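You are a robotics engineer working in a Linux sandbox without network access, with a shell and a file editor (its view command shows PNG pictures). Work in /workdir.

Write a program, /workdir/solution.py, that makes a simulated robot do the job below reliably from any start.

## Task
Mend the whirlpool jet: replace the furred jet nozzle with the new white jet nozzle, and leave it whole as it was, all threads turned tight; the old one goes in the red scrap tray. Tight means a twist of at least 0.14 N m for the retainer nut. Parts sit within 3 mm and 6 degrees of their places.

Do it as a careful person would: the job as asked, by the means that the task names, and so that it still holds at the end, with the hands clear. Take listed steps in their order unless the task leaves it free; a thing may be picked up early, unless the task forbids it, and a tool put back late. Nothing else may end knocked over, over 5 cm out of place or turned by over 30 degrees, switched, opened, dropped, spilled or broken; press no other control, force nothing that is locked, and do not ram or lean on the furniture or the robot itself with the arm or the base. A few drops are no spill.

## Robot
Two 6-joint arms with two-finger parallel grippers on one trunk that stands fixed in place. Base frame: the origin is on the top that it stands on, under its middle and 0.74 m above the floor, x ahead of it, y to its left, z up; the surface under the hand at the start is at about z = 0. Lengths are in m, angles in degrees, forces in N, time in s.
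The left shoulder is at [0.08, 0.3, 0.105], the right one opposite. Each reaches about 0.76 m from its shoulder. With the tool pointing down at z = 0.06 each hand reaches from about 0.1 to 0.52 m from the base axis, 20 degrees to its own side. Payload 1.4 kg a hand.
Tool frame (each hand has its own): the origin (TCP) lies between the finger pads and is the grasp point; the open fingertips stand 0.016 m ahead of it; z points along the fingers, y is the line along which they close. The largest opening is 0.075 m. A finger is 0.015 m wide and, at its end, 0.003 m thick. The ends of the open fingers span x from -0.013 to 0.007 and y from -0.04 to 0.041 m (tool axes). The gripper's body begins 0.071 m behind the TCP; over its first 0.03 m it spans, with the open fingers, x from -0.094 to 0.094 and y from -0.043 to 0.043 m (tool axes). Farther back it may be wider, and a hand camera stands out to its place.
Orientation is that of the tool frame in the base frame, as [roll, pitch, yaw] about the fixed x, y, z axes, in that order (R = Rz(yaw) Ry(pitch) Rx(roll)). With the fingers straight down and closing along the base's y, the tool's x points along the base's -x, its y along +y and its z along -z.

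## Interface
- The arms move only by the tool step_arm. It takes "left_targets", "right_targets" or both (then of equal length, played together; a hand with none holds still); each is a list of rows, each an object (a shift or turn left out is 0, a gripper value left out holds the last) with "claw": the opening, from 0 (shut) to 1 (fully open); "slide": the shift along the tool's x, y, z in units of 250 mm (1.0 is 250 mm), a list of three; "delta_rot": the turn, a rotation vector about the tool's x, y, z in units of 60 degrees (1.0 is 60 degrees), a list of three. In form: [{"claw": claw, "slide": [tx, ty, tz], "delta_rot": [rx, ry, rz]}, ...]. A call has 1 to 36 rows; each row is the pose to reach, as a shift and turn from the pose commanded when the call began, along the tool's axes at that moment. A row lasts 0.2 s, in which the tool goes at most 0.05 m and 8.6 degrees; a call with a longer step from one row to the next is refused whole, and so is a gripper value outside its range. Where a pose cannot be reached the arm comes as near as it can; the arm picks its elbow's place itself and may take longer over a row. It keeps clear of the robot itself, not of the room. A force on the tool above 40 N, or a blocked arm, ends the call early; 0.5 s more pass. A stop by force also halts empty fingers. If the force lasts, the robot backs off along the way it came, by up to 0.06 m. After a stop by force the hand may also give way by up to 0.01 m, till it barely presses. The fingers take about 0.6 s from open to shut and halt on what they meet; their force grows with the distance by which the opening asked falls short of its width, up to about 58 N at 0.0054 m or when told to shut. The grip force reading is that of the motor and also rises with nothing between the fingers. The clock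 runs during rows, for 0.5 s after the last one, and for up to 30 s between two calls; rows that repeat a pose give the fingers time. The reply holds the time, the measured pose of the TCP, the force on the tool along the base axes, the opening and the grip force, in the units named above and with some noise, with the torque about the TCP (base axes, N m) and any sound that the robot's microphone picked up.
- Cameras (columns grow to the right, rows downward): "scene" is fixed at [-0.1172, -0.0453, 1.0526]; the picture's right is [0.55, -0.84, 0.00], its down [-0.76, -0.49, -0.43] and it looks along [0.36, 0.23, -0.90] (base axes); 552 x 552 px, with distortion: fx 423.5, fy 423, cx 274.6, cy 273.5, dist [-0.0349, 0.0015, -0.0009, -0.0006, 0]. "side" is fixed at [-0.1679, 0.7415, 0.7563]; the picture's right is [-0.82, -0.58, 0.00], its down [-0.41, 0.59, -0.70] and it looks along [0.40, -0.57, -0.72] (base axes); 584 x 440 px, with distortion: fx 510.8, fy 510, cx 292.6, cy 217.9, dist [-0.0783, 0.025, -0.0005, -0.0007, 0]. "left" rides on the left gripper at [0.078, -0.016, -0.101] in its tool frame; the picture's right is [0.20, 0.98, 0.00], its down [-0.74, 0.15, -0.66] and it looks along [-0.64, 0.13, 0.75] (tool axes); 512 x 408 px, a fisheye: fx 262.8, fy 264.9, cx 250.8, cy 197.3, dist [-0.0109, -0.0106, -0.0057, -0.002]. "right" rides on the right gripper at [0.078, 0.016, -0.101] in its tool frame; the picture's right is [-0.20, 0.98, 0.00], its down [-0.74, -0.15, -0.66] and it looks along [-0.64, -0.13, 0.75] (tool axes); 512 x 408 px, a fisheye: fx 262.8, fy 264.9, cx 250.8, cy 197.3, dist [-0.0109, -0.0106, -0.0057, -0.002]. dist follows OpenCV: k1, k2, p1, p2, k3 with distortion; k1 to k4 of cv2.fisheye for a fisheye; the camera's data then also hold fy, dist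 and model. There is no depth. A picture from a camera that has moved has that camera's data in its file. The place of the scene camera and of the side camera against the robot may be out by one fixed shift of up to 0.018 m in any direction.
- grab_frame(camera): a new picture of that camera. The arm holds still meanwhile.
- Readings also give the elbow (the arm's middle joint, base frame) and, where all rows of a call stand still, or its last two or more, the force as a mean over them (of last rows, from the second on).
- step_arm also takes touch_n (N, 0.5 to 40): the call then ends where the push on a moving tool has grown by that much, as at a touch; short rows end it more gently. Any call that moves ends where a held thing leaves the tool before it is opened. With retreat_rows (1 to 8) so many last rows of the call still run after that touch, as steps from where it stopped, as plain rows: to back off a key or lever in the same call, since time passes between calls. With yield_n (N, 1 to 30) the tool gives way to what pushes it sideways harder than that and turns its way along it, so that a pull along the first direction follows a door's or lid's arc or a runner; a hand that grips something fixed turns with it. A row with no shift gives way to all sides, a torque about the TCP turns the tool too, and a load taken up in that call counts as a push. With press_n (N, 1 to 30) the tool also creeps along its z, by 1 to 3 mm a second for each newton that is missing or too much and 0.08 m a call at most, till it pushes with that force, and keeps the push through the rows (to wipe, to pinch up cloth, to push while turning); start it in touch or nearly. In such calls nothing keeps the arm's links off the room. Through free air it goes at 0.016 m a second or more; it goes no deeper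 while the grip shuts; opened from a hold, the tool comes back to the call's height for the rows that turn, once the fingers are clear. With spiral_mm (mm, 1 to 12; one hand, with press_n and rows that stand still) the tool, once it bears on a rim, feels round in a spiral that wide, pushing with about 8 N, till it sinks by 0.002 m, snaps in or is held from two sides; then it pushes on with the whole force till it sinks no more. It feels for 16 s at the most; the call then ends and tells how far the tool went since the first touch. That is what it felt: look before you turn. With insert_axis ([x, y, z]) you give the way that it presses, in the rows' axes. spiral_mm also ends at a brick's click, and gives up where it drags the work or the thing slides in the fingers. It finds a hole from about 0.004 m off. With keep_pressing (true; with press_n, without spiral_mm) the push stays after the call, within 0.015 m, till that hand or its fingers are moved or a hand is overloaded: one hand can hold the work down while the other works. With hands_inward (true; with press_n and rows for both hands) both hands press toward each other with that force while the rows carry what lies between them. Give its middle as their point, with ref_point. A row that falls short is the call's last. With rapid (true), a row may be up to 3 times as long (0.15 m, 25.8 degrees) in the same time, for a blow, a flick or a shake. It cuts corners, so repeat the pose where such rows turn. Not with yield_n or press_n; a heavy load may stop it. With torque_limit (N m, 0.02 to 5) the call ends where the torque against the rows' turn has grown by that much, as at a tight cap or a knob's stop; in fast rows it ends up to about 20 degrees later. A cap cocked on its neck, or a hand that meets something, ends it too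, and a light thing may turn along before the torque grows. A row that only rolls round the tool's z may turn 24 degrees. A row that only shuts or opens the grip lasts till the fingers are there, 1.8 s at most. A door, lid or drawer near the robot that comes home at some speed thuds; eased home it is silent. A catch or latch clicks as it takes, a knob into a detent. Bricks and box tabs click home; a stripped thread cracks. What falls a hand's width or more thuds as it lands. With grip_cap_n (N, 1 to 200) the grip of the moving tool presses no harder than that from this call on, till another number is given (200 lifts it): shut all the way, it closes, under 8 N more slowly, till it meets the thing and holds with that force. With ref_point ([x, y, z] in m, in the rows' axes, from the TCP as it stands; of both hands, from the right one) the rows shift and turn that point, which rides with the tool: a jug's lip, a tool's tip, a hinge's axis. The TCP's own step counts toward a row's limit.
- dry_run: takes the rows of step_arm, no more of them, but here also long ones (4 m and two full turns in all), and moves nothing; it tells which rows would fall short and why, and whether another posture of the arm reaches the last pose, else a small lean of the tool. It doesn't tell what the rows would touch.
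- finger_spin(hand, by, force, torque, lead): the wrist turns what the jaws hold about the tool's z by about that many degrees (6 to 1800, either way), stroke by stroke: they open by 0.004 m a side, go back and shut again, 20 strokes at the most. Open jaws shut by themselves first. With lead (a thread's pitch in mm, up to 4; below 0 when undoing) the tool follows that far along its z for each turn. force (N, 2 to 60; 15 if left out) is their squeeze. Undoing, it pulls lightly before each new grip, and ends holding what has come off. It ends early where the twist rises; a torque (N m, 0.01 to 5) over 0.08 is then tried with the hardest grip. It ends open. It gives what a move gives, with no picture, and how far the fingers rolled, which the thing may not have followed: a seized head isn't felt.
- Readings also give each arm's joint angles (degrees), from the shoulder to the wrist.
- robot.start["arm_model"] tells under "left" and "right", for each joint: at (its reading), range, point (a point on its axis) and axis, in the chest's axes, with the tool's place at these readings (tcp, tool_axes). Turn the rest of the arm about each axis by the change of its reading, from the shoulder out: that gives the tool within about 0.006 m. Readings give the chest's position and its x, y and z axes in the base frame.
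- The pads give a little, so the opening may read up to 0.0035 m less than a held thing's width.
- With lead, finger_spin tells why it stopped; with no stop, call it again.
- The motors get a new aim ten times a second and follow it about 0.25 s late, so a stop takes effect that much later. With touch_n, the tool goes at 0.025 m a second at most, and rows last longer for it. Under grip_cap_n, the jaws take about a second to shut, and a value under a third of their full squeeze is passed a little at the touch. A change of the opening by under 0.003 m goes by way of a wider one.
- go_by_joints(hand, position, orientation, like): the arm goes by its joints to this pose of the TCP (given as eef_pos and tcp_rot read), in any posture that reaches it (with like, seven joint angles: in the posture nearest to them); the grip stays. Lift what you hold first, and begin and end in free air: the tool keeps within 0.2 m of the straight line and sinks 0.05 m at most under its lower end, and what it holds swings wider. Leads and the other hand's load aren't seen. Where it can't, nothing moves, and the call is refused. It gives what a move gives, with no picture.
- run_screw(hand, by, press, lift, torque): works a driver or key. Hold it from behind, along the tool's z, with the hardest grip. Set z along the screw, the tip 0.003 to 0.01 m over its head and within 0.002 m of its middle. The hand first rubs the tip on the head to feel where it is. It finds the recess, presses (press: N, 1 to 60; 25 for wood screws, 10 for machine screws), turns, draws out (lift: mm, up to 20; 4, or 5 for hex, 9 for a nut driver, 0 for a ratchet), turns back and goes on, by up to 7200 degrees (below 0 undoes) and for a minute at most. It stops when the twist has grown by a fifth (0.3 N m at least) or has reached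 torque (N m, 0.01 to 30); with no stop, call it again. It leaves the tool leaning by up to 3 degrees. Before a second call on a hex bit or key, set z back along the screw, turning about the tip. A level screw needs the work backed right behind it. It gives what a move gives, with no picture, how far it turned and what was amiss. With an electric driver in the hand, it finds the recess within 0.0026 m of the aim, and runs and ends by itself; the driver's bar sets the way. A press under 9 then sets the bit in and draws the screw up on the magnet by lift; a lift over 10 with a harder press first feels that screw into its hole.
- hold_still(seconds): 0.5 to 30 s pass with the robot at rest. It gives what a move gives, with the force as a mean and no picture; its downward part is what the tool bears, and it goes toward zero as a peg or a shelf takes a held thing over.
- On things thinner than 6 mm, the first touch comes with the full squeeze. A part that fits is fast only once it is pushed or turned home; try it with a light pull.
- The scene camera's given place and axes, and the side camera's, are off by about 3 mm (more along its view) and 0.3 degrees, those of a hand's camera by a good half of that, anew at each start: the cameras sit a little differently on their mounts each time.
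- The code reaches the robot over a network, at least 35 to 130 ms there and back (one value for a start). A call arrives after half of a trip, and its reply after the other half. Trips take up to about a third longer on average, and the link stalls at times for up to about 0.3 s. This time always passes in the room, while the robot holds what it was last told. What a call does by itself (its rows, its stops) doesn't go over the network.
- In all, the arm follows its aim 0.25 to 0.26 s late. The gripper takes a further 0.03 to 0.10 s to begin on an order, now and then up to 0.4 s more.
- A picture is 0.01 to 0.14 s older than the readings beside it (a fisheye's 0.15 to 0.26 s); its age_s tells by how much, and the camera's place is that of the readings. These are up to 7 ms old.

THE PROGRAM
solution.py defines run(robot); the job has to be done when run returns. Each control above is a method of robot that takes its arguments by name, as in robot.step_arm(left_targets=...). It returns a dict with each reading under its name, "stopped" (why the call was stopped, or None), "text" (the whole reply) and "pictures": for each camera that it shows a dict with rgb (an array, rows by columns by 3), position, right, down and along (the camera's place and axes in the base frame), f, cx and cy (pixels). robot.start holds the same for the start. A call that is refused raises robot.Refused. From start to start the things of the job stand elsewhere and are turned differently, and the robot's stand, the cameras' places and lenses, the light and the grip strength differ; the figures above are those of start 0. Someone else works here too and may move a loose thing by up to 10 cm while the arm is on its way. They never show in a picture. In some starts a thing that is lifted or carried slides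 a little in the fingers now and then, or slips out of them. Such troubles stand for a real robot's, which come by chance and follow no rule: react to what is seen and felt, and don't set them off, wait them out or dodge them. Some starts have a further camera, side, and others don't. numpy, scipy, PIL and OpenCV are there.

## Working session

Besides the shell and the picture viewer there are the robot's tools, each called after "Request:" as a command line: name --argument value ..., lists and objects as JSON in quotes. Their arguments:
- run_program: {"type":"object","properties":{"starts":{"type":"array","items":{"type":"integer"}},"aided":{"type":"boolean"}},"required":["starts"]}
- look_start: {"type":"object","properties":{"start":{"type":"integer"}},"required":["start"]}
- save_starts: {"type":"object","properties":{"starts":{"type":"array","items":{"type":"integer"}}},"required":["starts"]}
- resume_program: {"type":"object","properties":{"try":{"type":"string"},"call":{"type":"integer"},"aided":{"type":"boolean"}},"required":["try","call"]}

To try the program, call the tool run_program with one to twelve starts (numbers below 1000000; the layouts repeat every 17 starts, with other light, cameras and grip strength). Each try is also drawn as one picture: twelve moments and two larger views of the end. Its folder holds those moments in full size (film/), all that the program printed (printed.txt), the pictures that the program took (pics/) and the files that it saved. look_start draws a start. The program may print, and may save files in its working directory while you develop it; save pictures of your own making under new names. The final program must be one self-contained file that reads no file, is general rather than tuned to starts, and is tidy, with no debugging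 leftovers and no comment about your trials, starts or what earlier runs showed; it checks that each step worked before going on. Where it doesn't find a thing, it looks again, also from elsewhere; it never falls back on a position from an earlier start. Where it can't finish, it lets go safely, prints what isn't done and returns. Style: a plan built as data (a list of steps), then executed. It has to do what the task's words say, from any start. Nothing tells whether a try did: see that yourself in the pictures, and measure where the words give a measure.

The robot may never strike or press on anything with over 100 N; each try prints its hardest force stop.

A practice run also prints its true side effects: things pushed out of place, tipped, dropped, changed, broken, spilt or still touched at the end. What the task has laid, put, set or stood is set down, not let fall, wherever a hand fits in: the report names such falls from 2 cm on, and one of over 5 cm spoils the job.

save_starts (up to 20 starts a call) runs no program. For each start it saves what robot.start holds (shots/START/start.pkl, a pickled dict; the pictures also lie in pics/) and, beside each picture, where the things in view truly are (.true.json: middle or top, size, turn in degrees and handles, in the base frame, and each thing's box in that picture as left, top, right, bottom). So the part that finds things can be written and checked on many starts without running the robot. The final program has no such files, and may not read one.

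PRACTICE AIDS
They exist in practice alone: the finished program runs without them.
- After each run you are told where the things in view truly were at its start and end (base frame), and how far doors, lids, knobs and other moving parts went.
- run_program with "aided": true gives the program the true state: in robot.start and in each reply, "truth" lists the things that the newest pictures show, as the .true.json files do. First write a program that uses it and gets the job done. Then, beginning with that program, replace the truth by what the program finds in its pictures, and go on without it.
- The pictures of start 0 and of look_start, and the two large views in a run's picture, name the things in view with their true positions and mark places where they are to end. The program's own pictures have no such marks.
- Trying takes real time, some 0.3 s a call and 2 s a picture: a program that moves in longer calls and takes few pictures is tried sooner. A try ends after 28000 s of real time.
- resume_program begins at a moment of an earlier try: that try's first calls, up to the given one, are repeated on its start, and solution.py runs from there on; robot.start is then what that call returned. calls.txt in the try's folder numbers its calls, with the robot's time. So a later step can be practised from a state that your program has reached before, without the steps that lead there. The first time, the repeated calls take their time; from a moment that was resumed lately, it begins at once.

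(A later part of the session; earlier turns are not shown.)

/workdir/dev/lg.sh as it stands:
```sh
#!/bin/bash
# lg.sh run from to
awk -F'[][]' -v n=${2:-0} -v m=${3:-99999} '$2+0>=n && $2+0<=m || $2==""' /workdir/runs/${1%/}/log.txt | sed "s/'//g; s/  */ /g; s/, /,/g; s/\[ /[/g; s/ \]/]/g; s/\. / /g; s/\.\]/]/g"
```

```bash
cd /workdir; python3 dev/ev.py 018; for k in 5 13 16; do echo "== $k"; dev/lg.sh 018_start$k | tail -14 | cut -c1-170; done
```

```text
## 018_start3 calls 383 t691 lower 2 3 -1 -2 0 -3 -2 | N moved@196
     [351] snap the trim ring on: the trim ring has not snapped home
## 018_start5 calls 8 t12 lower  | 
     [0] find the jet: the hand has no room there
     [2] find the jet: the hand has no room there
     [4] find the jet: the hand has no room there
     [7] not done: find the jet; survey the bench; find the scrap tray; find the white nozzle; pull the trim ring off; put the trim ring aside; unscrew the
## 018_start6 calls 421 t756 lower -1 -2 -2 -3 6 0 -4 -4 -3 | 
     [355] snap the trim ring on: the trim ring has not snapped home
     [389] snap the trim ring on: the trim ring has not snapped home
## 018_start7 calls 372 t685 lower -0 1 -4 -3 -2 24 -2 | N moved@204
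## 018_start13 calls 29 t42 lower  | 
     [7] find the jet: the hand has no room there
     [16] find the jet: the hand has no room there
     [25] find the jet: the hand has no room there
     [28] not done: find the jet; survey the bench; find the scrap tray; find the white nozzle; pull the trim ring off; put the trim ring aside; unscrew th
## 018_start14 calls 663 t1215 lower 2 3 -3 -2 5 5 6 5 20 14 11 11 10 10 10 11 10 11 10 12 12 12 | R moved@334 R tilt16@357 R tilt18@399 W tilt16@425 W tilt16@448 R tilt18@476 W tilt16@595 R tilt19@600
     [471] snap the trim ring on: the trim ring does not go into its place
     [595] snap the trim ring on: the trim ring does not go into its place
     [632] ['left hand out of reach, approached as far as the arm can: row 2 (row 2: joint 4 at its end (1 is at the shoulder); short by 0.009 m and 1.0 degrees)
     [632] snap the trim ring on: the arm cannot reach there
     [662] not done: snap the trim ring on; stand clear
## 018_start15 calls 423 t761 lower 1 4 -2 -2 -2 -0 26 -3 -3 | 
     [201] seat the white nozzle: the white nozzle does not sit in its place
     [387] snap the trim ring on: the trim ring has not snapped home
## 018_start16 calls 53 t66 lower  | 
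     [30] ['left hand out of reach, approached as far as the arm can: row 3 (row 3: joint 4 at its end (1 is at the shoulder); short by 0.007 m and 0.0 degrees)
     [30] survey the bench: the arm cannot reach there
     [40] ['left hand out of reach, approached as far as the arm can: row 2 (row 2: joint 4 at its end (1 is at the shoulder); short by 0.007 m and 1.0 degrees)
     [40] survey the bench: the arm cannot reach there
     [49] ['left hand out of reach, approached as far as the arm can: row 2 (row 2: joint 4 at its end (1 is at the shoulder); short by 0.007 m and 1.0 degrees)
     [49] survey the bench: the arm cannot reach there
     [52] not done: survey the bench; find the scrap tray; find the white nozzle; pull the trim ring off; put the trim ring aside; unscrew the retainer nut
== 5
[0] ===== find the jet
[0] find the jet: the hand has no room there
[1] mv t2 n2 <[397.7 294.4 121.5] z[0.6 -0.6] y-180> lag [-0 -0 0 -0 -0 -0] F [-0.3 0.1 -0] Tz -0.03 w 75.2 
[2] mv t4 n6 <[397.9 294.2 136.5] z[0.9 -0.6] y-180> lag [-0 1 -0.8 0.4 -0 0.1] F [-8.5 0.1 -3.9] Tz 0.00 w 75.2 
[2] ===== find the jet
[2] find the jet: the hand has no room there
[3] mv t5 n2 <[398.1 293.8 136.7] z[1 -0.6] y-180> lag [-0.1 0.1 -0 0.1 -0 -0.1] F [-4.6 -0.3 -1.8] Tz 0.03 w 75.2 
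[4] mv t7 n5 <[398.1 293.8 136.7] z[1 -0.6] y-180> lag [-0 0.1 0 -0 -0 -0] F [-3.5 -0 -1.9] Tz -0.01 w 75.2 
[4] ===== find the jet
[4] find the jet: the hand has no room there
[5] mv t9 n2 <[398.2 293.8 136.7] z[1 -0.6] y-180> lag [0 0 0 -0 0 0] F [-3.1 0.2 -1.9] Tz -0.04 w 75.2 
[6] mv t10 n5 <[398.2 293.8 136.8] z[1 -0.6] y-180> lag [-0 0 0 -0 -0 -0] F [-3.3 0.2 -1.5] Tz -0.01 w 75.2 
[7] mv t12 n6 <[399.4 293.9 156.6] z[2.6 -0.6] y-180> lag [0 -1.4 -0.8 0.4 -0 0] F [-0.3 0.1 -3.9] Tz 0.02 w 75.2 
[7] not done: find the jet; survey the bench; find the scrap tray; find the white nozzle; pull the trim ring off; put the trim ring aside; unscrew the retainer nut; put t
== 13
[16] mv t23 n6 <[306.7 293.8 130.2] z[0 -0.7] y-180> lag [-0.5 -0.2 0.7 -0.1 -0.1 0] F [4.1 -1.2 2.9] Tz 0.01 w 74.8 
[16] find the jet: the hand has no room there
[17] mv t25 n2 <[306.5 293.7 130.2] z[-0.1 -0.7] y-180> lag [-0.1 -0.2 0 -0.1 -0 0] F [-2.3 -1.1 -2.2] Tz -0.01 w 74.8 
[18] mv t27 n5 <[306.2 293.7 134.6] z[-0.2 -0.7] y-180> lag [-0.1 -0.1 -1 0.4 -0 0] F [-3.3 -0.3 -4.1] Tz 0.03 w 74.8 
[18] ===== find the jet
[20] mv t29 n6 <[305.6 293.4 159.8] z[-0.5 -0.7] y-180> lag [-0.2 0.6 -0.9 0.2 -0 0] F [-6.5 -0.1 -4.3] Tz 0.00 w 74.8 
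[21] mv t32 n11 <[206.3 178.4 159.9] z[0.2 -0.1] y140> lag [0.3 -0.8 0.8 0.1 0.5 -0.4] F [3.9 -1.6 3.3] Tz 0.07 w 74.8 
[24] mv t34 n11 <[303.4 294.5 159.4] z[-0.5 -0.7] y-180> lag [-0.3 0.8 -1.3 -0.2 -0.6 0.5] F [-6.3 -0.8 -4.3] Tz -0.08 w 74.8 
[25] mv t36 n6 <[307.3 294.3 130.2] z[0.1 -0.7] y-180> lag [-0.2 -0.3 0.7 0 -0 0.2] F [3.3 -0.3 2.7] Tz -0.01 w 74.8 
[25] find the jet: the hand has no room there
[26] mv t38 n2 <[307.4 294.1 130.2] z[0.1 -0.7] y-180> lag [-0.1 -0.2 0 -0 -0 -0] F [-0.5 -0.4 0.4] Tz 0.02 w 74.8 
[27] mv t40 n5 <[307.9 294.4 134.8] z[0.2 -0.7] y-180> lag [-0 -0.2 -0.9 0.5 -0 0.1] F [-3.3 -0.5 -3.8] Tz -0.01 w 74.8 
[28] mv t42 n7 <[307.5 294.2 160.2] z[0.1 -0.7] y-180> lag [-0.1 0.6 -0.9 0.3 -0 -0] F [-6.8 0.4 -4.4] Tz -0.01 w 74.8 
[28] not done: find the jet; survey the bench; find the scrap tray; find the white nozzle; pull the trim ring off; put the trim ring aside; unscrew the retainer nut; put 
== 16
[40] survey the bench: the arm cannot reach there
[41] mv t55 n2 <[264.2 145.8 195.6] z[4.3 -2.3] y-131> lag [0.1 0.1 0.2 -1.1 0.2 -0.1] F [-4.2 0.9 -3.8] Tz 0.05 w 75.2 
[42] mv t57 n5 <[263.8 146.4 197.7] z[5.5 -3] y-131> lag [0.1 -0.7 1.5 -1.7 0.3 0.1] F [3.9 -3.4 4.4] Tz 0.03 w 75.2 
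[42] ===== survey the bench
[44] mv t59 n5 <[283.7 135.3 200.9] z[6.2 -3.4] y-131> lag [0.4 1 -0.1 -1.4 0.4 0.1] F [-4.8 2.3 -5.1] Tz 0.06 w 75.2 
[45] mv t61 n7 <[283.4 135.7 152.7] z[0.1 -0.1] y-132> lag [0.1 0.8 1.9 -1.7 0.2 0.3] F [-0.9 -1.3 2.4] Tz 0.07 w 75.2 
[46] look W[205 165 18]/177/0 N[280 137 74]/-90/0 R[280 137 73]/-90/0 F[280 137 83]/-90/0 T[93 137 13]/-19/0
[46] jet <[282.4 135.4 52.6] z[1.2 1.5] y3> held 
[49] mv t62 n6 <[278.2 139.5 196.4] z[4.7 -2.5] y-132> lag [0.3 -0.4 -1.7 -1 0.3 0.2] F [-1.6 0.4 -2.5] Tz 0.05 w 75.2 [left hand out of reach,approached as far as the ar
[49] survey the bench: the arm cannot reach there
[50] mv t63 n2 <[276.6 140.2 196.5] z[4.4 -2.3] y-132> lag [0 0.1 0.3 -1.1 0.2 -0] F [-3.5 0.6 -3.2] Tz 0.04 w 75.2 
[51] mv t65 n5 <[276.8 139.9 199.2] z[5.7 -3.1] y-132> lag [0 -0.7 1.8 -1.7 0.2 -0] F [4.5 -2.7 4.1] Tz 0.07 w 75.2 
[52] mv t66 n5 <[276.5 140 199.9] z[5.9 -3.1] y-132> lag [0 -0.8 1.6 -1.7 0.2 -0.1] F [4.4 -2.9 3.8] Tz 0.06 w 75.2 
[52] not done: survey the bench; find the scrap tray; find the white nozzle; pull the trim ring off; put the trim ring aside; unscrew the retainer nut; put the retainer n
```

```bash
cd /workdir && wc -l src/*.py && cat src/p1_base.py src/p2_view.py
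```

```text
  130 src/p1_base.py
  202 src/p2_view.py
  232 src/p3_things.py
  280 src/p4_arm.py
  275 src/p5_job.py
  495 src/p6_steps.py
 1614 total
"""Mend the whirlpool jet: swap the furred nozzle for the white one and rebuild the jet.

Lengths are in metres and angles in degrees. A pose is a 4 x 4 matrix in the base frame.
"""
import copy
import re
from contextlib import suppress
from dataclasses import dataclass
from functools import cached_property
from itertools import chain

import cv2
import numpy as np
from scipy.ndimage import map_coordinates
from scipy.optimize import least_squares
from scipy.spatial.transform import Rotation

X, Y, Z = np.eye(3)
MM = 0.001


class Trouble(Exception):
    """A step did not work out."""


# ---------------------------------------------------------------- geometry

def turn(vector):
    return cv2.Rodrigues(np.radians(np.asarray(vector, float)))[0]


def turn_of(rotation):
    return Rotation.from_matrix(rotation[:3, :3]).as_rotvec(degrees=True)


def frame(origin=(0, 0, 0), rotation=np.eye(3)):
    pose = np.eye(4)
    pose[:3, :3], pose[:3, 3] = rotation, origin
    return pose


def inverse(pose):
    return frame(-pose[:3, :3].T @ pose[:3, 3], pose[:3, :3].T)


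def apply(pose, points):
    return np.asarray(points) @ pose[:3, :3].T + pose[:3, 3]


def shifted(pose, shift):
    return frame(pose[:3, 3] + shift, pose[:3, :3])


def difference(pose, other):
    """Shift (mm) and turn (degrees) that lead from one pose to the other."""
    return np.r_[(other[:3, 3] - pose[:3, 3]) / MM, turn_of(other[:3, :3] @ pose[:3, :3].T)]


def length(vector):
    return np.linalg.norm(vector, axis=-1)


def unit(vector):
    return vector / (length(vector)[..., None] + 1e-12)


def angle_between(a, b):
    return np.degrees(np.arccos(np.clip(unit(a) @ unit(b), -1, 1)))


def heading(vector):
    return np.degrees(np.arctan2(vector[1], vector[0]))


def wrapped(angle, period=360):
    return (angle + period / 2) % period - period / 2


def ramp(values, zero, one):
    return np.clip((values - zero) / (one - zero), 0, 1)


def aligning(a, b):
    """The smallest rotation that takes direction a to direction b."""
    axis = np.cross(a, b)
    return turn(unit(axis if length(axis) > 1e-9 else np.cross(a, [0.6, 0.8, 0])) * angle_between(a, b))


def downward(yaw):
    """Tool orientation with the fingers straight down and the wrist toward the given heading."""
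    return turn(yaw * Z) @ np.diag([-1.0, 1.0, -1.0])


def span(reach, step):
    count = int(round(reach / step))
    return np.arange(-count, count + 1) * step


def grid(*axes):
    return np.stack(np.meshgrid(*axes, indexing='ij'), -1).reshape(-1, len(axes))


def patch(middle, reach, step):
    """Level places round a point."""
    offsets = grid(span(reach, step), span(reach, step), [0.0])
    return middle + offsets[length(offsets) <= reach + 1e-9]


def circle(radius, height, count):
    """Points and tangents of a level circle."""
    angles = np.linspace(0, 2 * np.pi, count, endpoint=False)
    out = np.c_[np.cos(angles), np.sin(angles), np.zeros(count)]
    return radius * out + height * Z, np.cross(Z, out)


def polyline(corners, step):
    """Points and tangents along straight edges, short of their corners."""
    pieces = []
    for a, b in zip(corners[:-1], corners[1:]):
        count = max(1, int(length(b - a) / step))
        pieces.append((a + np.outer((np.arange(count) + 0.5) / count, b - a), np.tile(unit(b - a), (count, 1))))
    return joined(pieces)


def joined(pieces):
    return tuple(np.vstack(column) for column in zip(*pieces))


def rectangle(half, height):
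    return np.array([[sx * half[0], sy * half[1], height] for sx, sy in [(-1, -1), (1, -1), (1, 1), (-1, 1), (-1, -1)]])


# ---------------------------------------------------------------- pictures

TABLE_WARMTH, TABLE_BRIGHTNESS = 0.195, 160


class View:
    """A picture with its camera's pose, its colour maps and a mask of what can be trusted in it."""

    DIRECTIONS = 12

    def __init__(self, picture, pose=None):
        self.lens = picture
        self.rgb = np.asarray(picture['rgb'], np.float32)
        self.pose = self.given_pose(picture) if pose is None else pose
        self.clear = np.zeros(self.rgb.shape[:2], np.uint8)
        self.clear[3:-3, 3:-3] = 1
        if picture.get('model') == 'fisheye':
            rows, columns = np.indices(self.clear.shape)
            self.clear[np.hypot(columns - picture['cx'], rows - picture['cy']) > 0.93 * picture['f']] = 0
        self.maps = {}

    @staticmethod
    def given_pose(picture):
        axes = np.array([picture['right'], picture['down'], picture['along']]).T
        return frame(picture['position'], Rotation.from_matrix(axes).as_matrix())

    def copy(self):
        """The same picture with a mask of its own."""
        other = copy.copy(self)
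        other.clear = self.clear.copy()
        return other

    @property
    def eye(self):
        return self.pose[:3, 3]

    def project(self, points):
        x, y, z = np.moveaxis(apply(inverse(self.pose), points), -1, 0)
        lens, k = self.lens, self.lens.get('dist', np.zeros(5))
        if lens.get('model') == 'fisheye':
            radius = np.hypot(x, y) + 1e-12
            angle = np.arctan2(radius, z)
            square = np.minimum(angle, 1.2) ** 2
            gain = angle * (1 + square * (k[0] + square * (k[1] + square * (k[2] + square * k[3])))) / radius
            u, v = x * gain, y * gain
        else:
            a, b = x / np.maximum(z, 1e-3), y / np.maximum(z, 1e-3)
            square = np.minimum(a * a + b * b, 1.5)
            gain = 1 + square * (k[0] + square * (k[1] + square * k[4]))
            u = a * gain + 2 * k[2] * a * b + k[3] * (square + 2 * a * a)
            v = b * gain + 2 * k[3] * a * b + k[2] * (square + 2 * b * b)
        return np.stack([lens['f'] * u + lens['cx'], lens.get('fy', lens['f']) * v + lens['cy']], -1)

    def cells(self, pixels):
        rows, columns = self.clear.shape
        return (np.clip(np.rint(pixels[..., 1]), 0, rows - 1).astype(int),
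                np.clip(np.rint(pixels[..., 0]), 0, columns - 1).astype(int))

    def sees(self, points):
        return self.clear[self.cells(self.project(points))] > 0

    def overlooks(self, points, slant=1.3):
        """Does the camera look down on these points steeply enough?"""
        return length((points - self.eye)[..., :2]) < slant * self.eye[2]

    def hide(self, points, margin=3):
        """Mask the convex outline of these points."""
        hull = cv2.convexHull(np.clip(self.project(points), -5000, 5000).astype(np.int32))
        cv2.fillPoly(self.clear, [hull], 0)
        cv2.polylines(self.clear, [hull], True, 0, 2 * margin + 1)

    def mean(self, image, points, least=0.0):
        """Mean of a map over the visible ones among the points; 0 where too few are visible."""
        cells = self.cells(self.project(points))
        seen = self.clear[cells]
        return (image[cells] * seen).sum(-1) / np.maximum(seen.sum(-1), 1) * (seen.mean(-1) >= least)

    @cached_property
    def smooth(self):
        """The picture with less grain, exposed so that the bare table is always equally bright."""
        smooth = cv2.GaussianBlur(self.rgb, (0, 0), 0.8)
        wood = self.wooden(smooth)
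        return smooth * (TABLE_BRIGHTNESS / np.median(smooth[wood].mean(-1)) if wood.sum() > 500 else 1)

    @staticmethod
    def red_over_blue(rgb):
        return (rgb[..., 0] - rgb[..., 2]) / (rgb.sum(-1) + 30)

    def wooden(self, rgb):
        return (abs(self.red_over_blue(rgb) - TABLE_WARMTH) < 0.085) & (rgb[..., 0] > 140)

    @cached_property
    def warmth(self):
        """Bare wood is at 1 and colourless things are near 0."""
        warmth, wood = self.red_over_blue(self.smooth), self.wooden(self.smooth)
        return warmth / (np.median(warmth[wood]) if wood.sum() > 500 else TABLE_WARMTH)

    @cached_property
    def brightness(self):
        return self.smooth.mean(-1) / TABLE_BRIGHTNESS

    @cached_property
    def grey(self):
        return ramp(self.warmth, 0.8, 0.5)

    @cached_property
    def pale(self):
        return self.grey * ramp(self.brightness, 0.4, 0.62)

    @cached_property
    def white(self):
        return ramp(self.warmth, 1.05, 0.75) * ramp(self.brightness, 0.55, 0.8)

    @cached_property
    def red(self):
        red, green, blue = np.moveaxis(self.smooth, -1, 0)
        return ramp((red - green - 1.5 * abs(green - blue)) / (red + green + 20), 0.1, 0.18)

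    @cached_property
    def brown(self):
        return ramp(self.warmth, 1.25, 1.5) * (1 - self.red)

    @cached_property
    def wood(self):
        """Glare makes the table brighter and less warm in like measure."""
        return ramp(self.warmth * self.brightness, 0.55, 0.7) * ramp(self.warmth, 1.9, 1.7) * ramp(self.brightness, 0.6, 0.75)

    @cached_property
    def foreign(self):
        return 1 - self.wood

    def channels(self, kind):
        red, green, blue = np.moveaxis(self.smooth, -1, 0)
        return {'plate': [blue - 0.75 * red], 'any': [(red + green + blue) / 3, red - blue]}[kind]

    def edge_map(self, kind, slack):
        """For each direction, from 0 to 1: is there an edge within so many pixels?"""
        if (kind, slack) not in self.maps:
            slopes = [np.gradient(channel) for channel in self.channels(kind)]
            total = np.sqrt(sum(down ** 2 + right ** 2 for down, right in slopes))
            disc = cv2.getStructuringElement(cv2.MORPH_ELLIPSE, (2 * slack + 1,) * 2)
            layers = []
            for angle in np.arange(self.DIRECTIONS) * np.pi / self.DIRECTIONS:
                across = np.sqrt(sum((right * np.cos(angle) + down * np.sin(angle)) ** 2 for down, right in slopes))
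                layer = (across / (total + 1e-3)) ** 10 * total ** 2 / (total ** 2 + 36)
                layers.append(cv2.GaussianBlur(cv2.dilate(layer.astype(np.float32), disc), (0, 0), 0.6 * slack + 0.3))
            self.maps[kind, slack] = np.array(layers)
        return self.maps[kind, slack]

    def normals(self, points, tangents):
        pixels = self.project(points)
        along = unit(self.project(points + 1e-4 * tangents) - pixels)
        return pixels, np.stack([along[..., 1], -along[..., 0]], -1)

    def edge_scores(self, points, tangents, shifts, kind='any', slack=1):
        """How well an outline meets the picture's edges under each of the shifts."""
        normals = self.normals(points, tangents)[1]
        layers = np.rint(np.arctan2(normals[:, 1], normals[:, 0]) / np.pi * self.DIRECTIONS).astype(int) % self.DIRECTIONS
        cells = self.cells(self.project(points + shifts[:, None]))
        return np.where(self.clear[cells], self.edge_map(kind, slack)[(layers, *cells)], 0.3).mean(-1)

    def nearest_edges(self, points, tangents, reach, kind):
        """For each outline point: the edge next to it, the direction across, and how distinct it is."""
        pixels, normals = self.normals(points, tangents)
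        steps = span(reach + 0.5, 0.125)
        probes = pixels[:, None] + normals[:, None] * steps[:, None]
        slope = np.sqrt(sum(
            (8 * np.gradient(map_coordinates(channel, [probes[..., 1], probes[..., 0]], mode='nearest'), axis=1)) ** 2
            for channel in self.channels(kind)))
        peak = (slope >= np.roll(slope, 1, 1)) & (slope >= np.roll(slope, -1, 1)) & (abs(steps) <= reach)
        best = np.argmax(peak * slope * np.exp(-0.5 * (steps / reach) ** 2), axis=1)
        each = np.arange(len(points))
        strength = (peak * slope)[each, best]
        return probes[each, best], normals, strength ** 2 / (strength ** 2 + 16)

    def fit(self, outline, pose, spread, kind='any', reaches=(4, 3, 2, 1.5)):
        """Fit a body's pose to the edges of the picture.

        outline(eye) gives the body's visible edges in its own frame; spread tells how far the pose may be off
        along (mm) and about (degrees) the body's axes. Returns the pose and the share of its edges that were met.
        """
        def moved(change):
            return pose @ frame(change[:3] * MM, turn(change[3:]))

        def misses(change):
            off = np.sum((self.project(apply(moved(change), points)) - found) * normals, 1)
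            return np.r_[off * np.sqrt(weights / (1 + (off / (0.25 * reach)) ** 2)), 0.7 * change / spread]

        change = np.zeros(6)
        for reach in reaches:
            now = moved(change)
            points, tangents = outline(apply(inverse(now), self.eye))
            seen = self.sees(apply(now, points))
            if seen.sum() < max(8, 0.3 * len(seen)):
                return pose, 0.0
            points, tangents = points[seen], tangents[seen]
            found, normals, weights = self.nearest_edges(apply(now, points), tangents @ now[:3, :3].T, reach, kind)
            change = least_squares(misses, change, method='lm', xtol=1e-4, ftol=1e-4).x
        off = np.sum((self.project(apply(moved(change), points)) - found) * normals, 1)
        return moved(change), float(np.mean(weights * (abs(off) < 0.7)))
```

```bash
cd /workdir && cat src/p3_things.py
```

```text
# ---------------------------------------------------------------- the things of the job

@dataclass(frozen=True)
class Part:
    """A round part. Its frame has the origin in the middle of its foot and z along its axis."""
    name: str
    walls: tuple        # (radius, from, to) of its cylinders
    rims: tuple         # (radius, height) of its sharp circular edges
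    ball: tuple         # (radius, height) of its ball, if it has one
    face: tuple         # (radius, height) of a circle that shows its colour
    colour: str         # the colour map in which it stands out
    grasp: float        # height over its foot at which the pads hold it
    width: float        # across the place where it is held
    opening: float      # of the fingers on the way to it
    squeeze: float      # N
    seat: float         # height of its foot over the plate when it is in place

    @property
    def height(self):
        return max(top for _, _, top in self.walls)

    @property
    def radius(self):
        return max([wall[0] for wall in self.walls] + list(self.ball[:1]))

    def contains(self, points, margin=0.0):
        radius, z = length(points[..., :2]), points[..., 2]
        inside = np.zeros(z.shape, bool)
        for wall, low, high in self.walls:
            inside |= (radius < wall + margin) & (z > low - margin) & (z < high + margin)
        if self.ball:
            inside |= (np.hypot(radius, z - self.ball[1]) < self.ball[0] + margin) & (z > -margin)
        return inside

    def outline(self, eye):
        """Points and tangents of the edges that show from the eye."""
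        pieces = [circle(radius, height, int(radius / (0.45 * MM)) + 8) for radius, height in self.rims]
        for radius, low, high in self.walls:
            if length(eye[:2]) > 1.5 * radius:
                for side in (-1, 1):
                    edge = radius * turn((heading(eye) + side * np.degrees(np.arccos(radius / length(eye[:2])))) * Z) @ X
                    pieces.append(polyline(np.array([edge + low * Z, edge + high * Z]), 3 * MM))
        if self.ball:
            radius, middle = self.ball[0], self.ball[1] * Z
            ahead = radius ** 2 / length(eye - middle)
            points, tangents = circle(np.sqrt(radius ** 2 - ahead ** 2), ahead, 44)
            facing = frame(middle, aligning(Z, eye - middle))
            pieces.append((apply(facing, points), tangents @ facing[:3, :3].T))
        points, tangents = joined(pieces)
        rays = points[:, None] + unit(eye - points)[:, None] * np.arange(1, 45)[:, None] * 1.5 * MM
        shown = ~self.contains(rays, -0.3 * MM).any(1) & (points[:, 2] > -1e-6)
        return points[shown], tangents[shown]

    @cached_property
    def hull(self):
        rings = [(radius, z) for radius, low, high in self.walls for z in (low, high)]
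        if self.ball:
            radius, middle = self.ball
            rings += [(np.sqrt(radius ** 2 - (z - middle) ** 2), z) for z in np.linspace(0, middle + 0.8 * radius, 6)]
        return np.vstack([circle(radius, z, 24)[0] for radius, z in rings])


def millimetres(*rows):
    return tuple(tuple(value * MM for value in row) for row in rows)


def nozzle(name, colour):
    return Part(name, walls=millimetres((7.7, 19.5, 36)), rims=millimetres((7.7, 36), (4.5, 36)), ball=(13 * MM, 9 * MM),
                face=(8 * MM, 12 * MM), colour=colour, grasp=30 * MM, width=14 * MM, opening=32 * MM, squeeze=20,
                seat=9 * MM)


RING = Part('trim ring', walls=millimetres((28.3, 3.2, 34), (31.8, 0, 3.2)),
            rims=millimetres((28.3, 34), (12.1, 34), (31.8, 0)), ball=(), face=(20 * MM, 34 * MM), colour='foreign',
            grasp=16 * MM, width=55.7 * MM, opening=75 * MM, squeeze=30, seat=0.0)
NUT = Part('retainer nut', walls=millimetres((24.25, 0, 20.4)), rims=millimetres((24.25, 20.4), (10.7, 20.4), (24.25, 0)),
           ball=(), face=(17 * MM, 20 * MM), colour='grey', grasp=10.5 * MM, width=47.5 * MM, opening=68 * MM, squeeze=30,
           seat=8 * MM)
FURRED = nozzle('furred nozzle', 'brown')
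WHITE = nozzle('white nozzle', 'white')

PLATE_HALF, PLATE_TOP, PLATE_THICKNESS = np.array([50, 55.9]) * MM, 56 * MM, 3.5 * MM
BOARD_HALF, BOARD_TOP = np.array([51, 77]) * MM, 12 * MM
BOSS_RADIUS, BOSS_HEIGHT = 19.5 * MM, 19 * MM
TRAY_HALF, TRAY_RIM, TRAY_FLOOR = np.array([42.5, 60]) * MM, 26 * MM, 4 * MM


def plate_outline(eye):
    """The plate's border: of a side that faces the eye, the lower edge shows."""
    corners, pieces = rectangle(PLATE_HALF, 0), []
    for a, b in zip(corners[:-1], corners[1:]):
        facing = np.cross(b - a, Z) @ (eye - a) > 0
        pieces.append(polyline(np.array([a, b]) - facing * PLATE_THICKNESS * Z, 3.5 * MM))
    return joined(pieces)


@dataclass
class Block:
    """An upright prism on the table that the hand has to keep clear of."""
    pose: np.ndarray
    half: np.ndarray
    top: float
    rounding: float = 0.0

    @classmethod
    def round(cls, place, radius, top):
        return cls(frame(place), np.array([radius, radius]), top, radius)

    def distance(self, points):
        beyond = abs(apply(inverse(self.pose), points)[..., :2]) - self.half + self.rounding
        aside = length(np.maximum(beyond, 0)) + np.minimum(beyond.max(-1), 0) - self.rounding
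        over = points[..., 2] - self.top
        return np.hypot(np.maximum(aside, 0), np.maximum(over, 0)) + np.minimum(np.maximum(aside, over), 0)

    @property
    def hull(self):
        rim = circle(self.rounding, 0, 20)[0] if self.rounding else polyline(rectangle(self.half, 0), 5 * MM)[0]
        foot = apply(self.pose, rim) * [1, 1, 0]
        return np.vstack([foot, foot + self.top * Z])


class Table:
    """Where the table is bare and where something unknown stands on it, by the vote of several pictures."""

    CELL = 4 * MM
    XS, YS = np.arange(-0.1, 0.7, CELL), np.arange(-0.8, 0.8, CELL)

    def __init__(self, views):
        points = grid(self.XS, self.YS, [0.0]).reshape(len(self.XS), len(self.YS), 3)
        self.seen, self.bare = np.zeros((2, *points.shape[:2]))
        for view in views:
            cells = view.cells(view.project(points))
            visible = (view.clear[cells] > 0) & view.overlooks(points, 1.5)
            self.seen += visible
            self.bare += visible * view.wood[cells]
        unknown = self.without_specks(self.bare < 0.45 * self.seen)
        unknown |= ~self.without_specks(~unknown, 7)
        self.to_unknown = self.distances(unknown)
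        self.to_doubtful = self.distances(unknown | self.without_specks(self.seen == 0))
        self.to_beyond = self.distances(self.without_specks(unknown, 23))

    def side(self, y):
        """The y at which the table ends, outward from this one."""
        rows = (self.XS > 0.03) & (self.XS < 0.33)
        ended = self.bare[rows].sum(0) < 0.3 * self.seen[rows].sum(0)
        ends = self.YS[ended & (self.YS / y > 1)]
        return min(ends, key=abs, default=np.sign(y))

    @staticmethod
    def without_specks(mask, size=5):
        disc = cv2.getStructuringElement(cv2.MORPH_ELLIPSE, (size, size))
        return cv2.morphologyEx(mask.astype(np.uint8), cv2.MORPH_OPEN, disc) > 0

    def distances(self, mask):
        outside, inside = (cv2.distanceTransform(side.astype(np.uint8), cv2.DIST_L2, 5) for side in (~mask, mask))
        return np.minimum((outside - inside) * self.CELL, 1.0)

    def read(self, field, points):
        cells = (points[..., :2] - [self.XS[0], self.YS[0]]) / self.CELL
        return map_coordinates(field, np.moveaxis(cells, -1, 0), order=1, mode='nearest')

    def distance(self, points):
        """To what is unknown, which is taken to be the taller the wider it is."""
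        aside, over = self.read(self.to_unknown, points), points[..., 2] - 50 * MM
        return np.maximum(aside, np.minimum(over, (over + 3 * (aside + 20 * MM)) / 3.2))


# ---------------------------------------------------------------- finding things in pictures

def find_rectangle(view, image, half, height, places):
    """The level rectangle that the colour map fills best, and a score up to 1."""
    places = places * [1, 1, 0] + height * Z
    rough = (view.mean(image, places[:, None] + circle(0.85 * min(half), 0, 16)[0], 0.3)
             - view.mean(image, places[:, None] + circle(1.15 * length(half), 0, 16)[0]))
    places = places[np.argsort(-rough)[:300]]
    inner, outer = (polyline(rectangle(half + margin, 0), 12 * MM)[0] for margin in (-7 * MM, 7 * MM))
    yaws = np.arange(-90, 90, 5)
    scores = np.array([view.mean(image, places[:, None] + inner @ turn(yaw * Z).T, 0.5)
                       * view.mean(1 - image, places[:, None] + outer @ turn(yaw * Z).T, 0.5) for yaw in yaws])
    rows, columns = np.nonzero(scores >= scores.max() - 0.02)
    near = length(places[columns] - places[scores.max(0).argmax()]) < 20 * MM
    yaw = np.degrees(np.angle(np.exp(2j * np.radians(yaws[rows[near]])).mean())) / 2
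    pose = frame(places[columns[near]].mean(0), turn(yaw * Z))
    return pose, scores.max() * np.sqrt(view.sees(apply(pose, outer)).mean())


def in_tray(view, place):
    """Does red show all round this place?"""
    return view.mean(view.red, place + circle(24 * MM, 0, 24)[0], 0.25) > 0.7


def fit_plate(view, guess):
    """The plate's pose near a good guess, and the share of its border that was met."""
    shifts = grid(span(8 * MM, MM), span(8 * MM, MM), span(6 * MM, 3 * MM))
    points, tangents = plate_outline(apply(inverse(guess), view.eye))
    scores = view.edge_scores(apply(guess, points), tangents @ guess[:3, :3].T, shifts, 'plate', 2)
    return view.fit(plate_outline, shifted(guess, shifts[scores.argmax()]), np.array([6, 6, 6, 3, 3, 3]), 'plate',
                    (7, 5, 3, 2, 1.5))


def find_plate(view, near):
    """The same from a poor guess; the plate is almost square, so both ways round are tried."""
    rough, _ = find_rectangle(view, view.pale, PLATE_HALF, PLATE_TOP, patch(near, 60 * MM, 3 * MM))
    fits = [fit_plate(view, rough @ frame(rotation=turn(yaw * Z))) for yaw in (0, 90)]
    return max((fit_plate(view, pose) for pose, _ in fits), key=lambda fit: fit[1])


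def fit_part(view, part, guess, reach, spread):
    """The part's pose within reach (along its own axes) of a guess, and the share of its edges that were met."""
    shifts = grid(*[span(extent, MM) for extent in reach]) @ guess[:3, :3].T
    points, tangents = part.outline(apply(inverse(guess), view.eye))
    scores = view.edge_scores(apply(guess, points), tangents @ guess[:3, :3].T, shifts)
    scores -= 0.02 * length(shifts) / length(np.array(reach))
    return view.fit(part.outline, shifted(guess, shifts[scores.argmax()]), np.array([*spread, 0.01]))


def part_scores(view, part, rotation, places, slack=1):
    """For each place of its foot, from 0 to 1: does the part stand there, turned like this?"""
    colour = view.mean(getattr(view, part.colour), places[:, None] + circle(*part.face, 10)[0] @ rotation.T, 0.5)
    scores = np.zeros(len(places))
    colour = ramp(colour, 0.2, 0.7)
    likely = np.flatnonzero(colour > 0.3)
    tiles = np.floor(places[likely, :2] / (0.2 * view.eye[2])) @ [1, 1000]
    for tile in np.unique(tiles):
        some = likely[tiles == tile]
        pose = frame(places[some].mean(0), rotation)
        points, tangents = part.outline(apply(inverse(pose), view.eye))
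        scores[some] = view.edge_scores(points @ rotation.T, tangents @ rotation.T, places[some], slack=slack)
    return scores * colour
```

```bash
cd /workdir && cat src/p4_arm.py
```

```text
# ---------------------------------------------------------------- the arm

FINGER = millimetres((15.5, -6.5, 7, 3), (-8, -23, 8, 6.5), (-40, -46, 11, 22), (-62, -82, 11, 26))  # z, x, x, thickness
FINGER_EDGE = np.array(millimetres((7, 6.3, -7.7), (7, 2.3, 14.8), (6, 0, 15), (-6.2, 0, 14.5), (-28, 0, -15)))
PALM = millimetres((-94, 11), (-45, 45), (-100, -66))
WRIST = millimetres((-89, 1), (-45, 45), (-240, -100))
BALL = np.vstack([circle(1, 0, 12)[0], circle(0.7, 0.7, 6)[0], circle(0.7, -0.7, 6)[0], Z, -Z])
PAD = 10 * MM           # the pads hold a part this far ahead of the TCP
FULL_OPENING = 75 * MM


def finger_pieces(opening):
    """The convex pieces of both fingers, as points on their surface."""
    pieces = []
    for side in (-1, 1):
        for near, far in zip(FINGER[:-1], FINGER[1:]):
            pieces.append(np.array([[x, side * (opening / 2 + y), z]
                                    for z, back, front, thickness in np.linspace(near, far, 5)
                                    for x in np.linspace(back, front, 4) for y in (0, thickness)]))
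    return pieces


def finger_outline(opening):
    return joined([polyline((FINGER_EDGE + opening / 2 * Y) * [1, side, 1], 1.5 * MM) for side in (-1, 1)])


def box_points(box):
    return grid(*[np.linspace(low, high, 5) for low, high in box])


class Chain:
    """Kinematics of the six joints of one arm."""

    JOINTS = [0, 1, 3, 4, 5, 6]

    def __init__(self, start, hand):
        model, chest = start['arm_model'][hand], np.array(start['chest position'])
        self.home, self.limits, self.points, self.axes = (
            np.array(model[key], float)[self.JOINTS] for key in ('at', 'range', 'point', 'axis'))
        self.points, self.axes = self.points + chest, unit(self.axes)
        self.tool = frame(model['tcp'] + chest, Rotation.from_matrix(np.array(model['tool_axes']).T).as_matrix())
        self.base = self.points[0] * [1, 1, 0]

    def links(self, joints):
        """The tool's pose, and a point and the direction of each joint's axis."""
        pose, points, axes = np.eye(4), [], []
        for point, axis, angle in zip(self.points, self.axes, joints - self.home):
            points.append(apply(pose, point))
            axes.append(pose[:3, :3] @ axis)
            rotation = turn(axis * angle)
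            pose = pose @ frame(point - rotation @ point, rotation)
        return pose @ self.tool, np.array(points), np.array(axes)

    def pose(self, joints):
        return self.links(joints)[0]

    def corrected(self, offsets, lift):
        """The chain with its joints so far off their readings; where it starts, the tool's place is read rightly."""
        other = copy.copy(self)
        other.home = self.home - offsets
        shift = self.tool[:3, 3] + lift * Z - other.pose(self.home)[:3, 3]
        other.points, other.tool, other.base = self.points + shift, shifted(self.tool, shift), self.base + shift * [1, 1, 0]
        return other

    def solve(self, goal, near=None):
        if near is None:
            near = self.home.copy()
            near[0] += self.axes[0, 2] * wrapped(heading(goal[:3, 3] - self.base) - heading(self.tool[:3, 3] - self.base))
        joints = np.array(near, float)
        for _ in range(50):
            pose, points, axes = self.links(joints)
            jacobian = np.r_[np.cross(axes, pose[:3, 3] - points).T, axes.T]
            miss = difference(pose, goal) * np.repeat([MM, np.pi / 180], 3)
            step = np.degrees(np.linalg.solve(jacobian.T @ jacobian + 1e-6 * np.eye(6), jacobian.T @ miss))
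            joints += step / max(1, abs(step).max() / 20)
            if abs(step).max() < 1e-3:
                break
        return joints


class Arm:
    """One arm: its moves, with the joints' friction and the errors of their readings allowed for."""

    FRICTION = np.array([0.18, 0.8, 0.88, 0.38, 0.6, 0.6])     # by about so much a joint stays short of its aim
    SLOWNESS = np.array([0, 0, 0, 0.8, 0.8, 0.8])               # by so many rows the wrist trails the other joints
    FINEST = np.array([0.09, 0.15, 0.08, 0.3, 0.35, 0.6])        # smaller corrections of a joint are not tried
    REST = 4                                                    # rows that the joints need to come to rest
    LIMIT_MARGIN = 2.0
    MOST_ROWS = 24

    def __init__(self, robot, hand):
        self.robot, self.hand = robot, hand
        self.chain = Chain(robot.start, hand)   # as the robot reckons it
        self.actual = self.chain                # as the hand's camera shows it
        self.base = self.chain.base
        self.joints = self.chain.home
        self.friction, self.sag = self.FRICTION.copy(), np.zeros(6)
        self.sounds = []
        self.read(robot.start)
        self.aim = self.joints.copy()
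        self.opening = FULL_OPENING
        self.mount = self.given_mount = inverse(self.pose) @ View.given_pose(robot.start['pictures'][hand])

    def read(self, reply):
        self.reply = reply
        rotation = Rotation.from_euler('xyz', reply[self.hand + '_tcp_rot'], degrees=True).as_matrix()
        self.joints = self.chain.solve(frame(reply[self.hand + '_eef_pos'], rotation), self.joints)
        self.width = reply[self.hand + '_grip_width']
        self.sounds += [reply['heard']] if reply.get('heard') else []

    @property
    def pose(self):
        return self.actual.pose(self.joints)

    @property
    def twist(self):
        return self.reply[self.hand + '_torque'][2]

    def bearing(self, place):
        return heading(place - self.actual.base)

    def within_reach(self, pose):
        joints, (low, high) = self.actual.solve(pose), self.chain.limits.T
        return (np.all((joints > low + self.LIMIT_MARGIN) & (joints < high - self.LIMIT_MARGIN))
                and abs(difference(self.actual.pose(joints), pose)).max() < 0.5)

    def eased(self, pose):
        """The pose, leaned as far as it takes to keep the wrist off its stop."""
        for _ in range(6):
            joints = self.actual.solve(pose)
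            excess = joints[3] - (self.chain.limits[3, 1] - self.LIMIT_MARGIN - 0.5)
            if excess < 0.1:
                break
            axis = self.actual.links(joints)[2][3]
            pose = frame(pose[:3, 3], turn(-0.7 * excess * axis) @ pose[:3, :3])
        return pose

    def rows(self, path):
        back = inverse(self.chain.pose(self.aim))
        steps = [back @ self.chain.pose(joints) for joints in path]
        return [{'claw': self.opening / FULL_OPENING, 'slide': (step[:3, 3] / 0.25).tolist(),
                 'delta_rot': (turn_of(step) / 60).tolist()} for step in steps]

    def keeps_off_itself(self, *poses):
        """Can the arm go from each of these poses to the next without meeting the robot?"""
        stations = [self.actual.solve(pose) for pose in poses]
        path = [stations[0]] + [joints for a, b in zip(stations[:-1], stations[1:]) for joints in np.linspace(a, b, 7)[1:]]
        lead_in = np.linspace(self.aim, stations[0], 5)[1:-1]
        text = self.robot.dry_run(**{self.hand + '_targets': self.rows([*lead_in, *path])})['text']
        short = re.search(r'fall short: row ([\d, ]+)', text)
        return not short or max(map(int, re.findall(r'\d+', short[1]))) <= len(lead_in)

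    def can_take(self, pose, rise, margin):
        """Can the tool take this pose, coming down from so far above, and stray from it toward the robot by a margin?"""
        above = self.eased(shifted(pose, rise * Z))
        astray = [shifted(pose, margin * (unit((middle - pose[:3, 3]) * [1, 1, 0]) - Z)) for middle in (0, self.base)]
        return self.within_reach(pose) and self.within_reach(above) and self.keeps_off_itself(above, pose, *astray)

    def play(self, path, **options):
        """Aim the joints along a path. Returns why the robot stopped early, if it did."""
        low, high = self.chain.limits.T
        fine = [self.aim]
        for joints in np.clip(path, low + 0.2, high - 0.2):
            step = difference(self.chain.pose(fine[-1]), self.chain.pose(joints))
            fine += list(np.linspace(fine[-1], joints, 2 + int(max(length(step[:3]) / 45, length(step[3:]) / 8.2)))[1:])
        for piece in np.array_split(fine[1:], -(-(len(fine) - 1) // self.MOST_ROWS)):
            self.read(self.robot.step_arm(**{self.hand + '_targets': self.rows(piece)}, **options))
            stopped = self.reply['stopped'] or ('out of reach' in self.reply['text'] and 'the arm cannot reach there')
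            if stopped:
                self.aim = self.joints.copy()
                return stopped
            self.aim = piece[-1]
        return None

    def follow(self, path, free=True, rest=True, **options):
        """Take the joints along a path, each aimed ahead by what holds it back."""
        before = self.joints
        steps = np.diff([before, *path], axis=0)
        sides = np.sign(steps) * (abs(steps) * len(path) > self.FINEST)
        aims = path + sides * self.friction + self.sag
        stopped = self.play([*(aims + steps * self.SLOWNESS), *[aims[-1]] * (self.REST if rest else 1)], **options)
        if free and rest and not stopped:
            self.learn_friction(sides[-1], (self.joints - before) * sides[-1])
        return stopped

    def learn_friction(self, sides, ways):
        """Joints that have moved freely show how far they stay short of their aims."""
        error = (self.aim - self.joints - sides * self.friction - self.sag) * (sides != 0)
        astray = (abs(error) > 0.7) & (ways > 0.2)
        self.aim = self.aim - error * astray
        error = np.clip(error, -0.4, 0.4) * (~astray & (ways < 3))
        self.sag = np.clip(self.sag + 0.25 * error, -0.8, 0.8)
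        self.friction = np.clip(self.friction + 0.12 * error * sides, 0.5 * self.FRICTION, 1.6 * self.FRICTION)

    def through(self, poses, **options):
        """Take the tool through these poses. A wrist joint that would hardly move stays, and the others make up for it."""
        path = [self.joints]
        for pose in poses:
            path.append(self.actual.solve(pose, path[-1]))
        drift = np.array(path[1:]) - self.joints
        idle = (abs(drift).max(0) < self.FINEST) & (np.arange(6) >= 3)
        levers = self.levers()
        drift[:, :3] += np.linalg.solve(levers[:, :3], levers[:, idle] @ drift[:, idle].T).T
        return self.follow(self.joints + drift * ~idle, **options)

    def levers(self):
        """How far the tool goes for one degree of each joint."""
        pose, points, axes = self.actual.links(self.joints)
        return np.radians(np.cross(axes, pose[:3, 3] - points).T)

    def line(self, goal, pace=25 * MM, **options):
        """Go straight to a pose, by pace in each row."""
        now = self.pose
        way = difference(now, goal)
        count = 1 + int(max(length(way[:3]) * MM / pace, length(way[3:]) / 7))
        return self.through([frame(now[:3, 3] + share * way[:3] * MM, turn(share * way[3:]) @ now[:3, :3])
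                             for share in np.arange(1, count + 1) / count], **options)

    def swing(self, goal, pace):
        """Go to a pose with all joints turning evenly."""
        target, way = self.actual.solve(goal), difference(self.pose, goal)
        count = 1 + int(max(length(way[:3]) * MM / pace, abs(target - self.joints).max() / 7, length(way[3:]) / 7))
        return self.follow(np.linspace(self.joints, target, count + 1)[1:])

    def settle(self, goal, tolerance, tries=3):
        """Correct the tool's pose till it is that close to the goal; its height counts less."""
        for _ in range(tries):
            miss = difference(self.pose, goal)
            if length(miss[:3] * [1, 1, 0.5]) * MM < tolerance and length(miss[3:5]) < 0.8:
                break
            self.through([goal])

    def relax(self):
        """Stop pushing on what the hand touches."""
        self.play([self.joints + self.sag] * 2)

    def set_fingers(self, opening, rows=3, **options):
        self.opening = opening
        self.play([self.aim] * rows, **options)

    def surface(self, opening):
        """Points on the hand, in the tool's frame."""
        camera = self.mount[:3, 3] + box_points([(-16 * MM, 16 * MM)] * 3)[::4]
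        stalk = np.linspace(self.mount[:3, 3], [0, 0, -0.11], 5)
        return np.vstack([*finger_pieces(opening), box_points(PALM), box_points(WRIST), camera, stalk])

    def motor(self, pose):
        """Points on the wrist's motor, which stands out from the hand away from the arm's base."""
        wrist = apply(pose, np.mean(WRIST, axis=1))
        outward = unit((wrist - self.base) * [1, 1, 0])
        return np.vstack([wrist + reach * outward + 35 * MM * BALL for reach in (55 * MM, 100 * MM)])

    def look(self):
        """A picture of the hand's camera, with the hand masked."""
        picture = self.robot.grab_frame(camera=self.hand)['pictures'][self.hand]
        self.joints = self.chain.solve(View.given_pose(picture) @ inverse(self.given_mount), self.joints)
        view, pose = View(picture, self.pose @ self.mount), self.pose
        for piece in [*finger_pieces(self.width), box_points(PALM), box_points(WRIST)]:
            view.hide(apply(pose, piece), 4)
        return view

    def hide_in(self, view):
        """Mask this arm in a picture of a fixed camera."""
        pose, points, _ = self.chain.links(self.chain.solve(self.pose, self.joints))
        knuckles = [self.base, *points[1:4], apply(pose, np.mean(WRIST, axis=1))]
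        for a, b in zip(knuckles[:-1], knuckles[1:]):
            view.hide(np.vstack([a + 45 * MM * BALL, b + 45 * MM * BALL]), 1)
        view.hide(apply(pose, self.surface(self.width)), 2)
        view.hide(self.motor(pose), 1)

    def find_fingers(self, view):
        """How far the fingers show from where the camera's mount puts them, in the tool's frame; None if unclear."""
        bare = View(view.lens, self.mount)
        outline = finger_outline(FULL_OPENING)
        shifts = grid(span(5 * MM, 0.5 * MM), span(5 * MM, 0.5 * MM), span(4 * MM, MM))
        rough = frame(shifts[bare.edge_scores(*outline, shifts).argmax()])
        pose, share = bare.fit(lambda eye: outline, rough, np.array([2, 2, 2, 0.2, 0.2, 0.2]))
        return pose[:3, 3] if share > 0.7 else None
```

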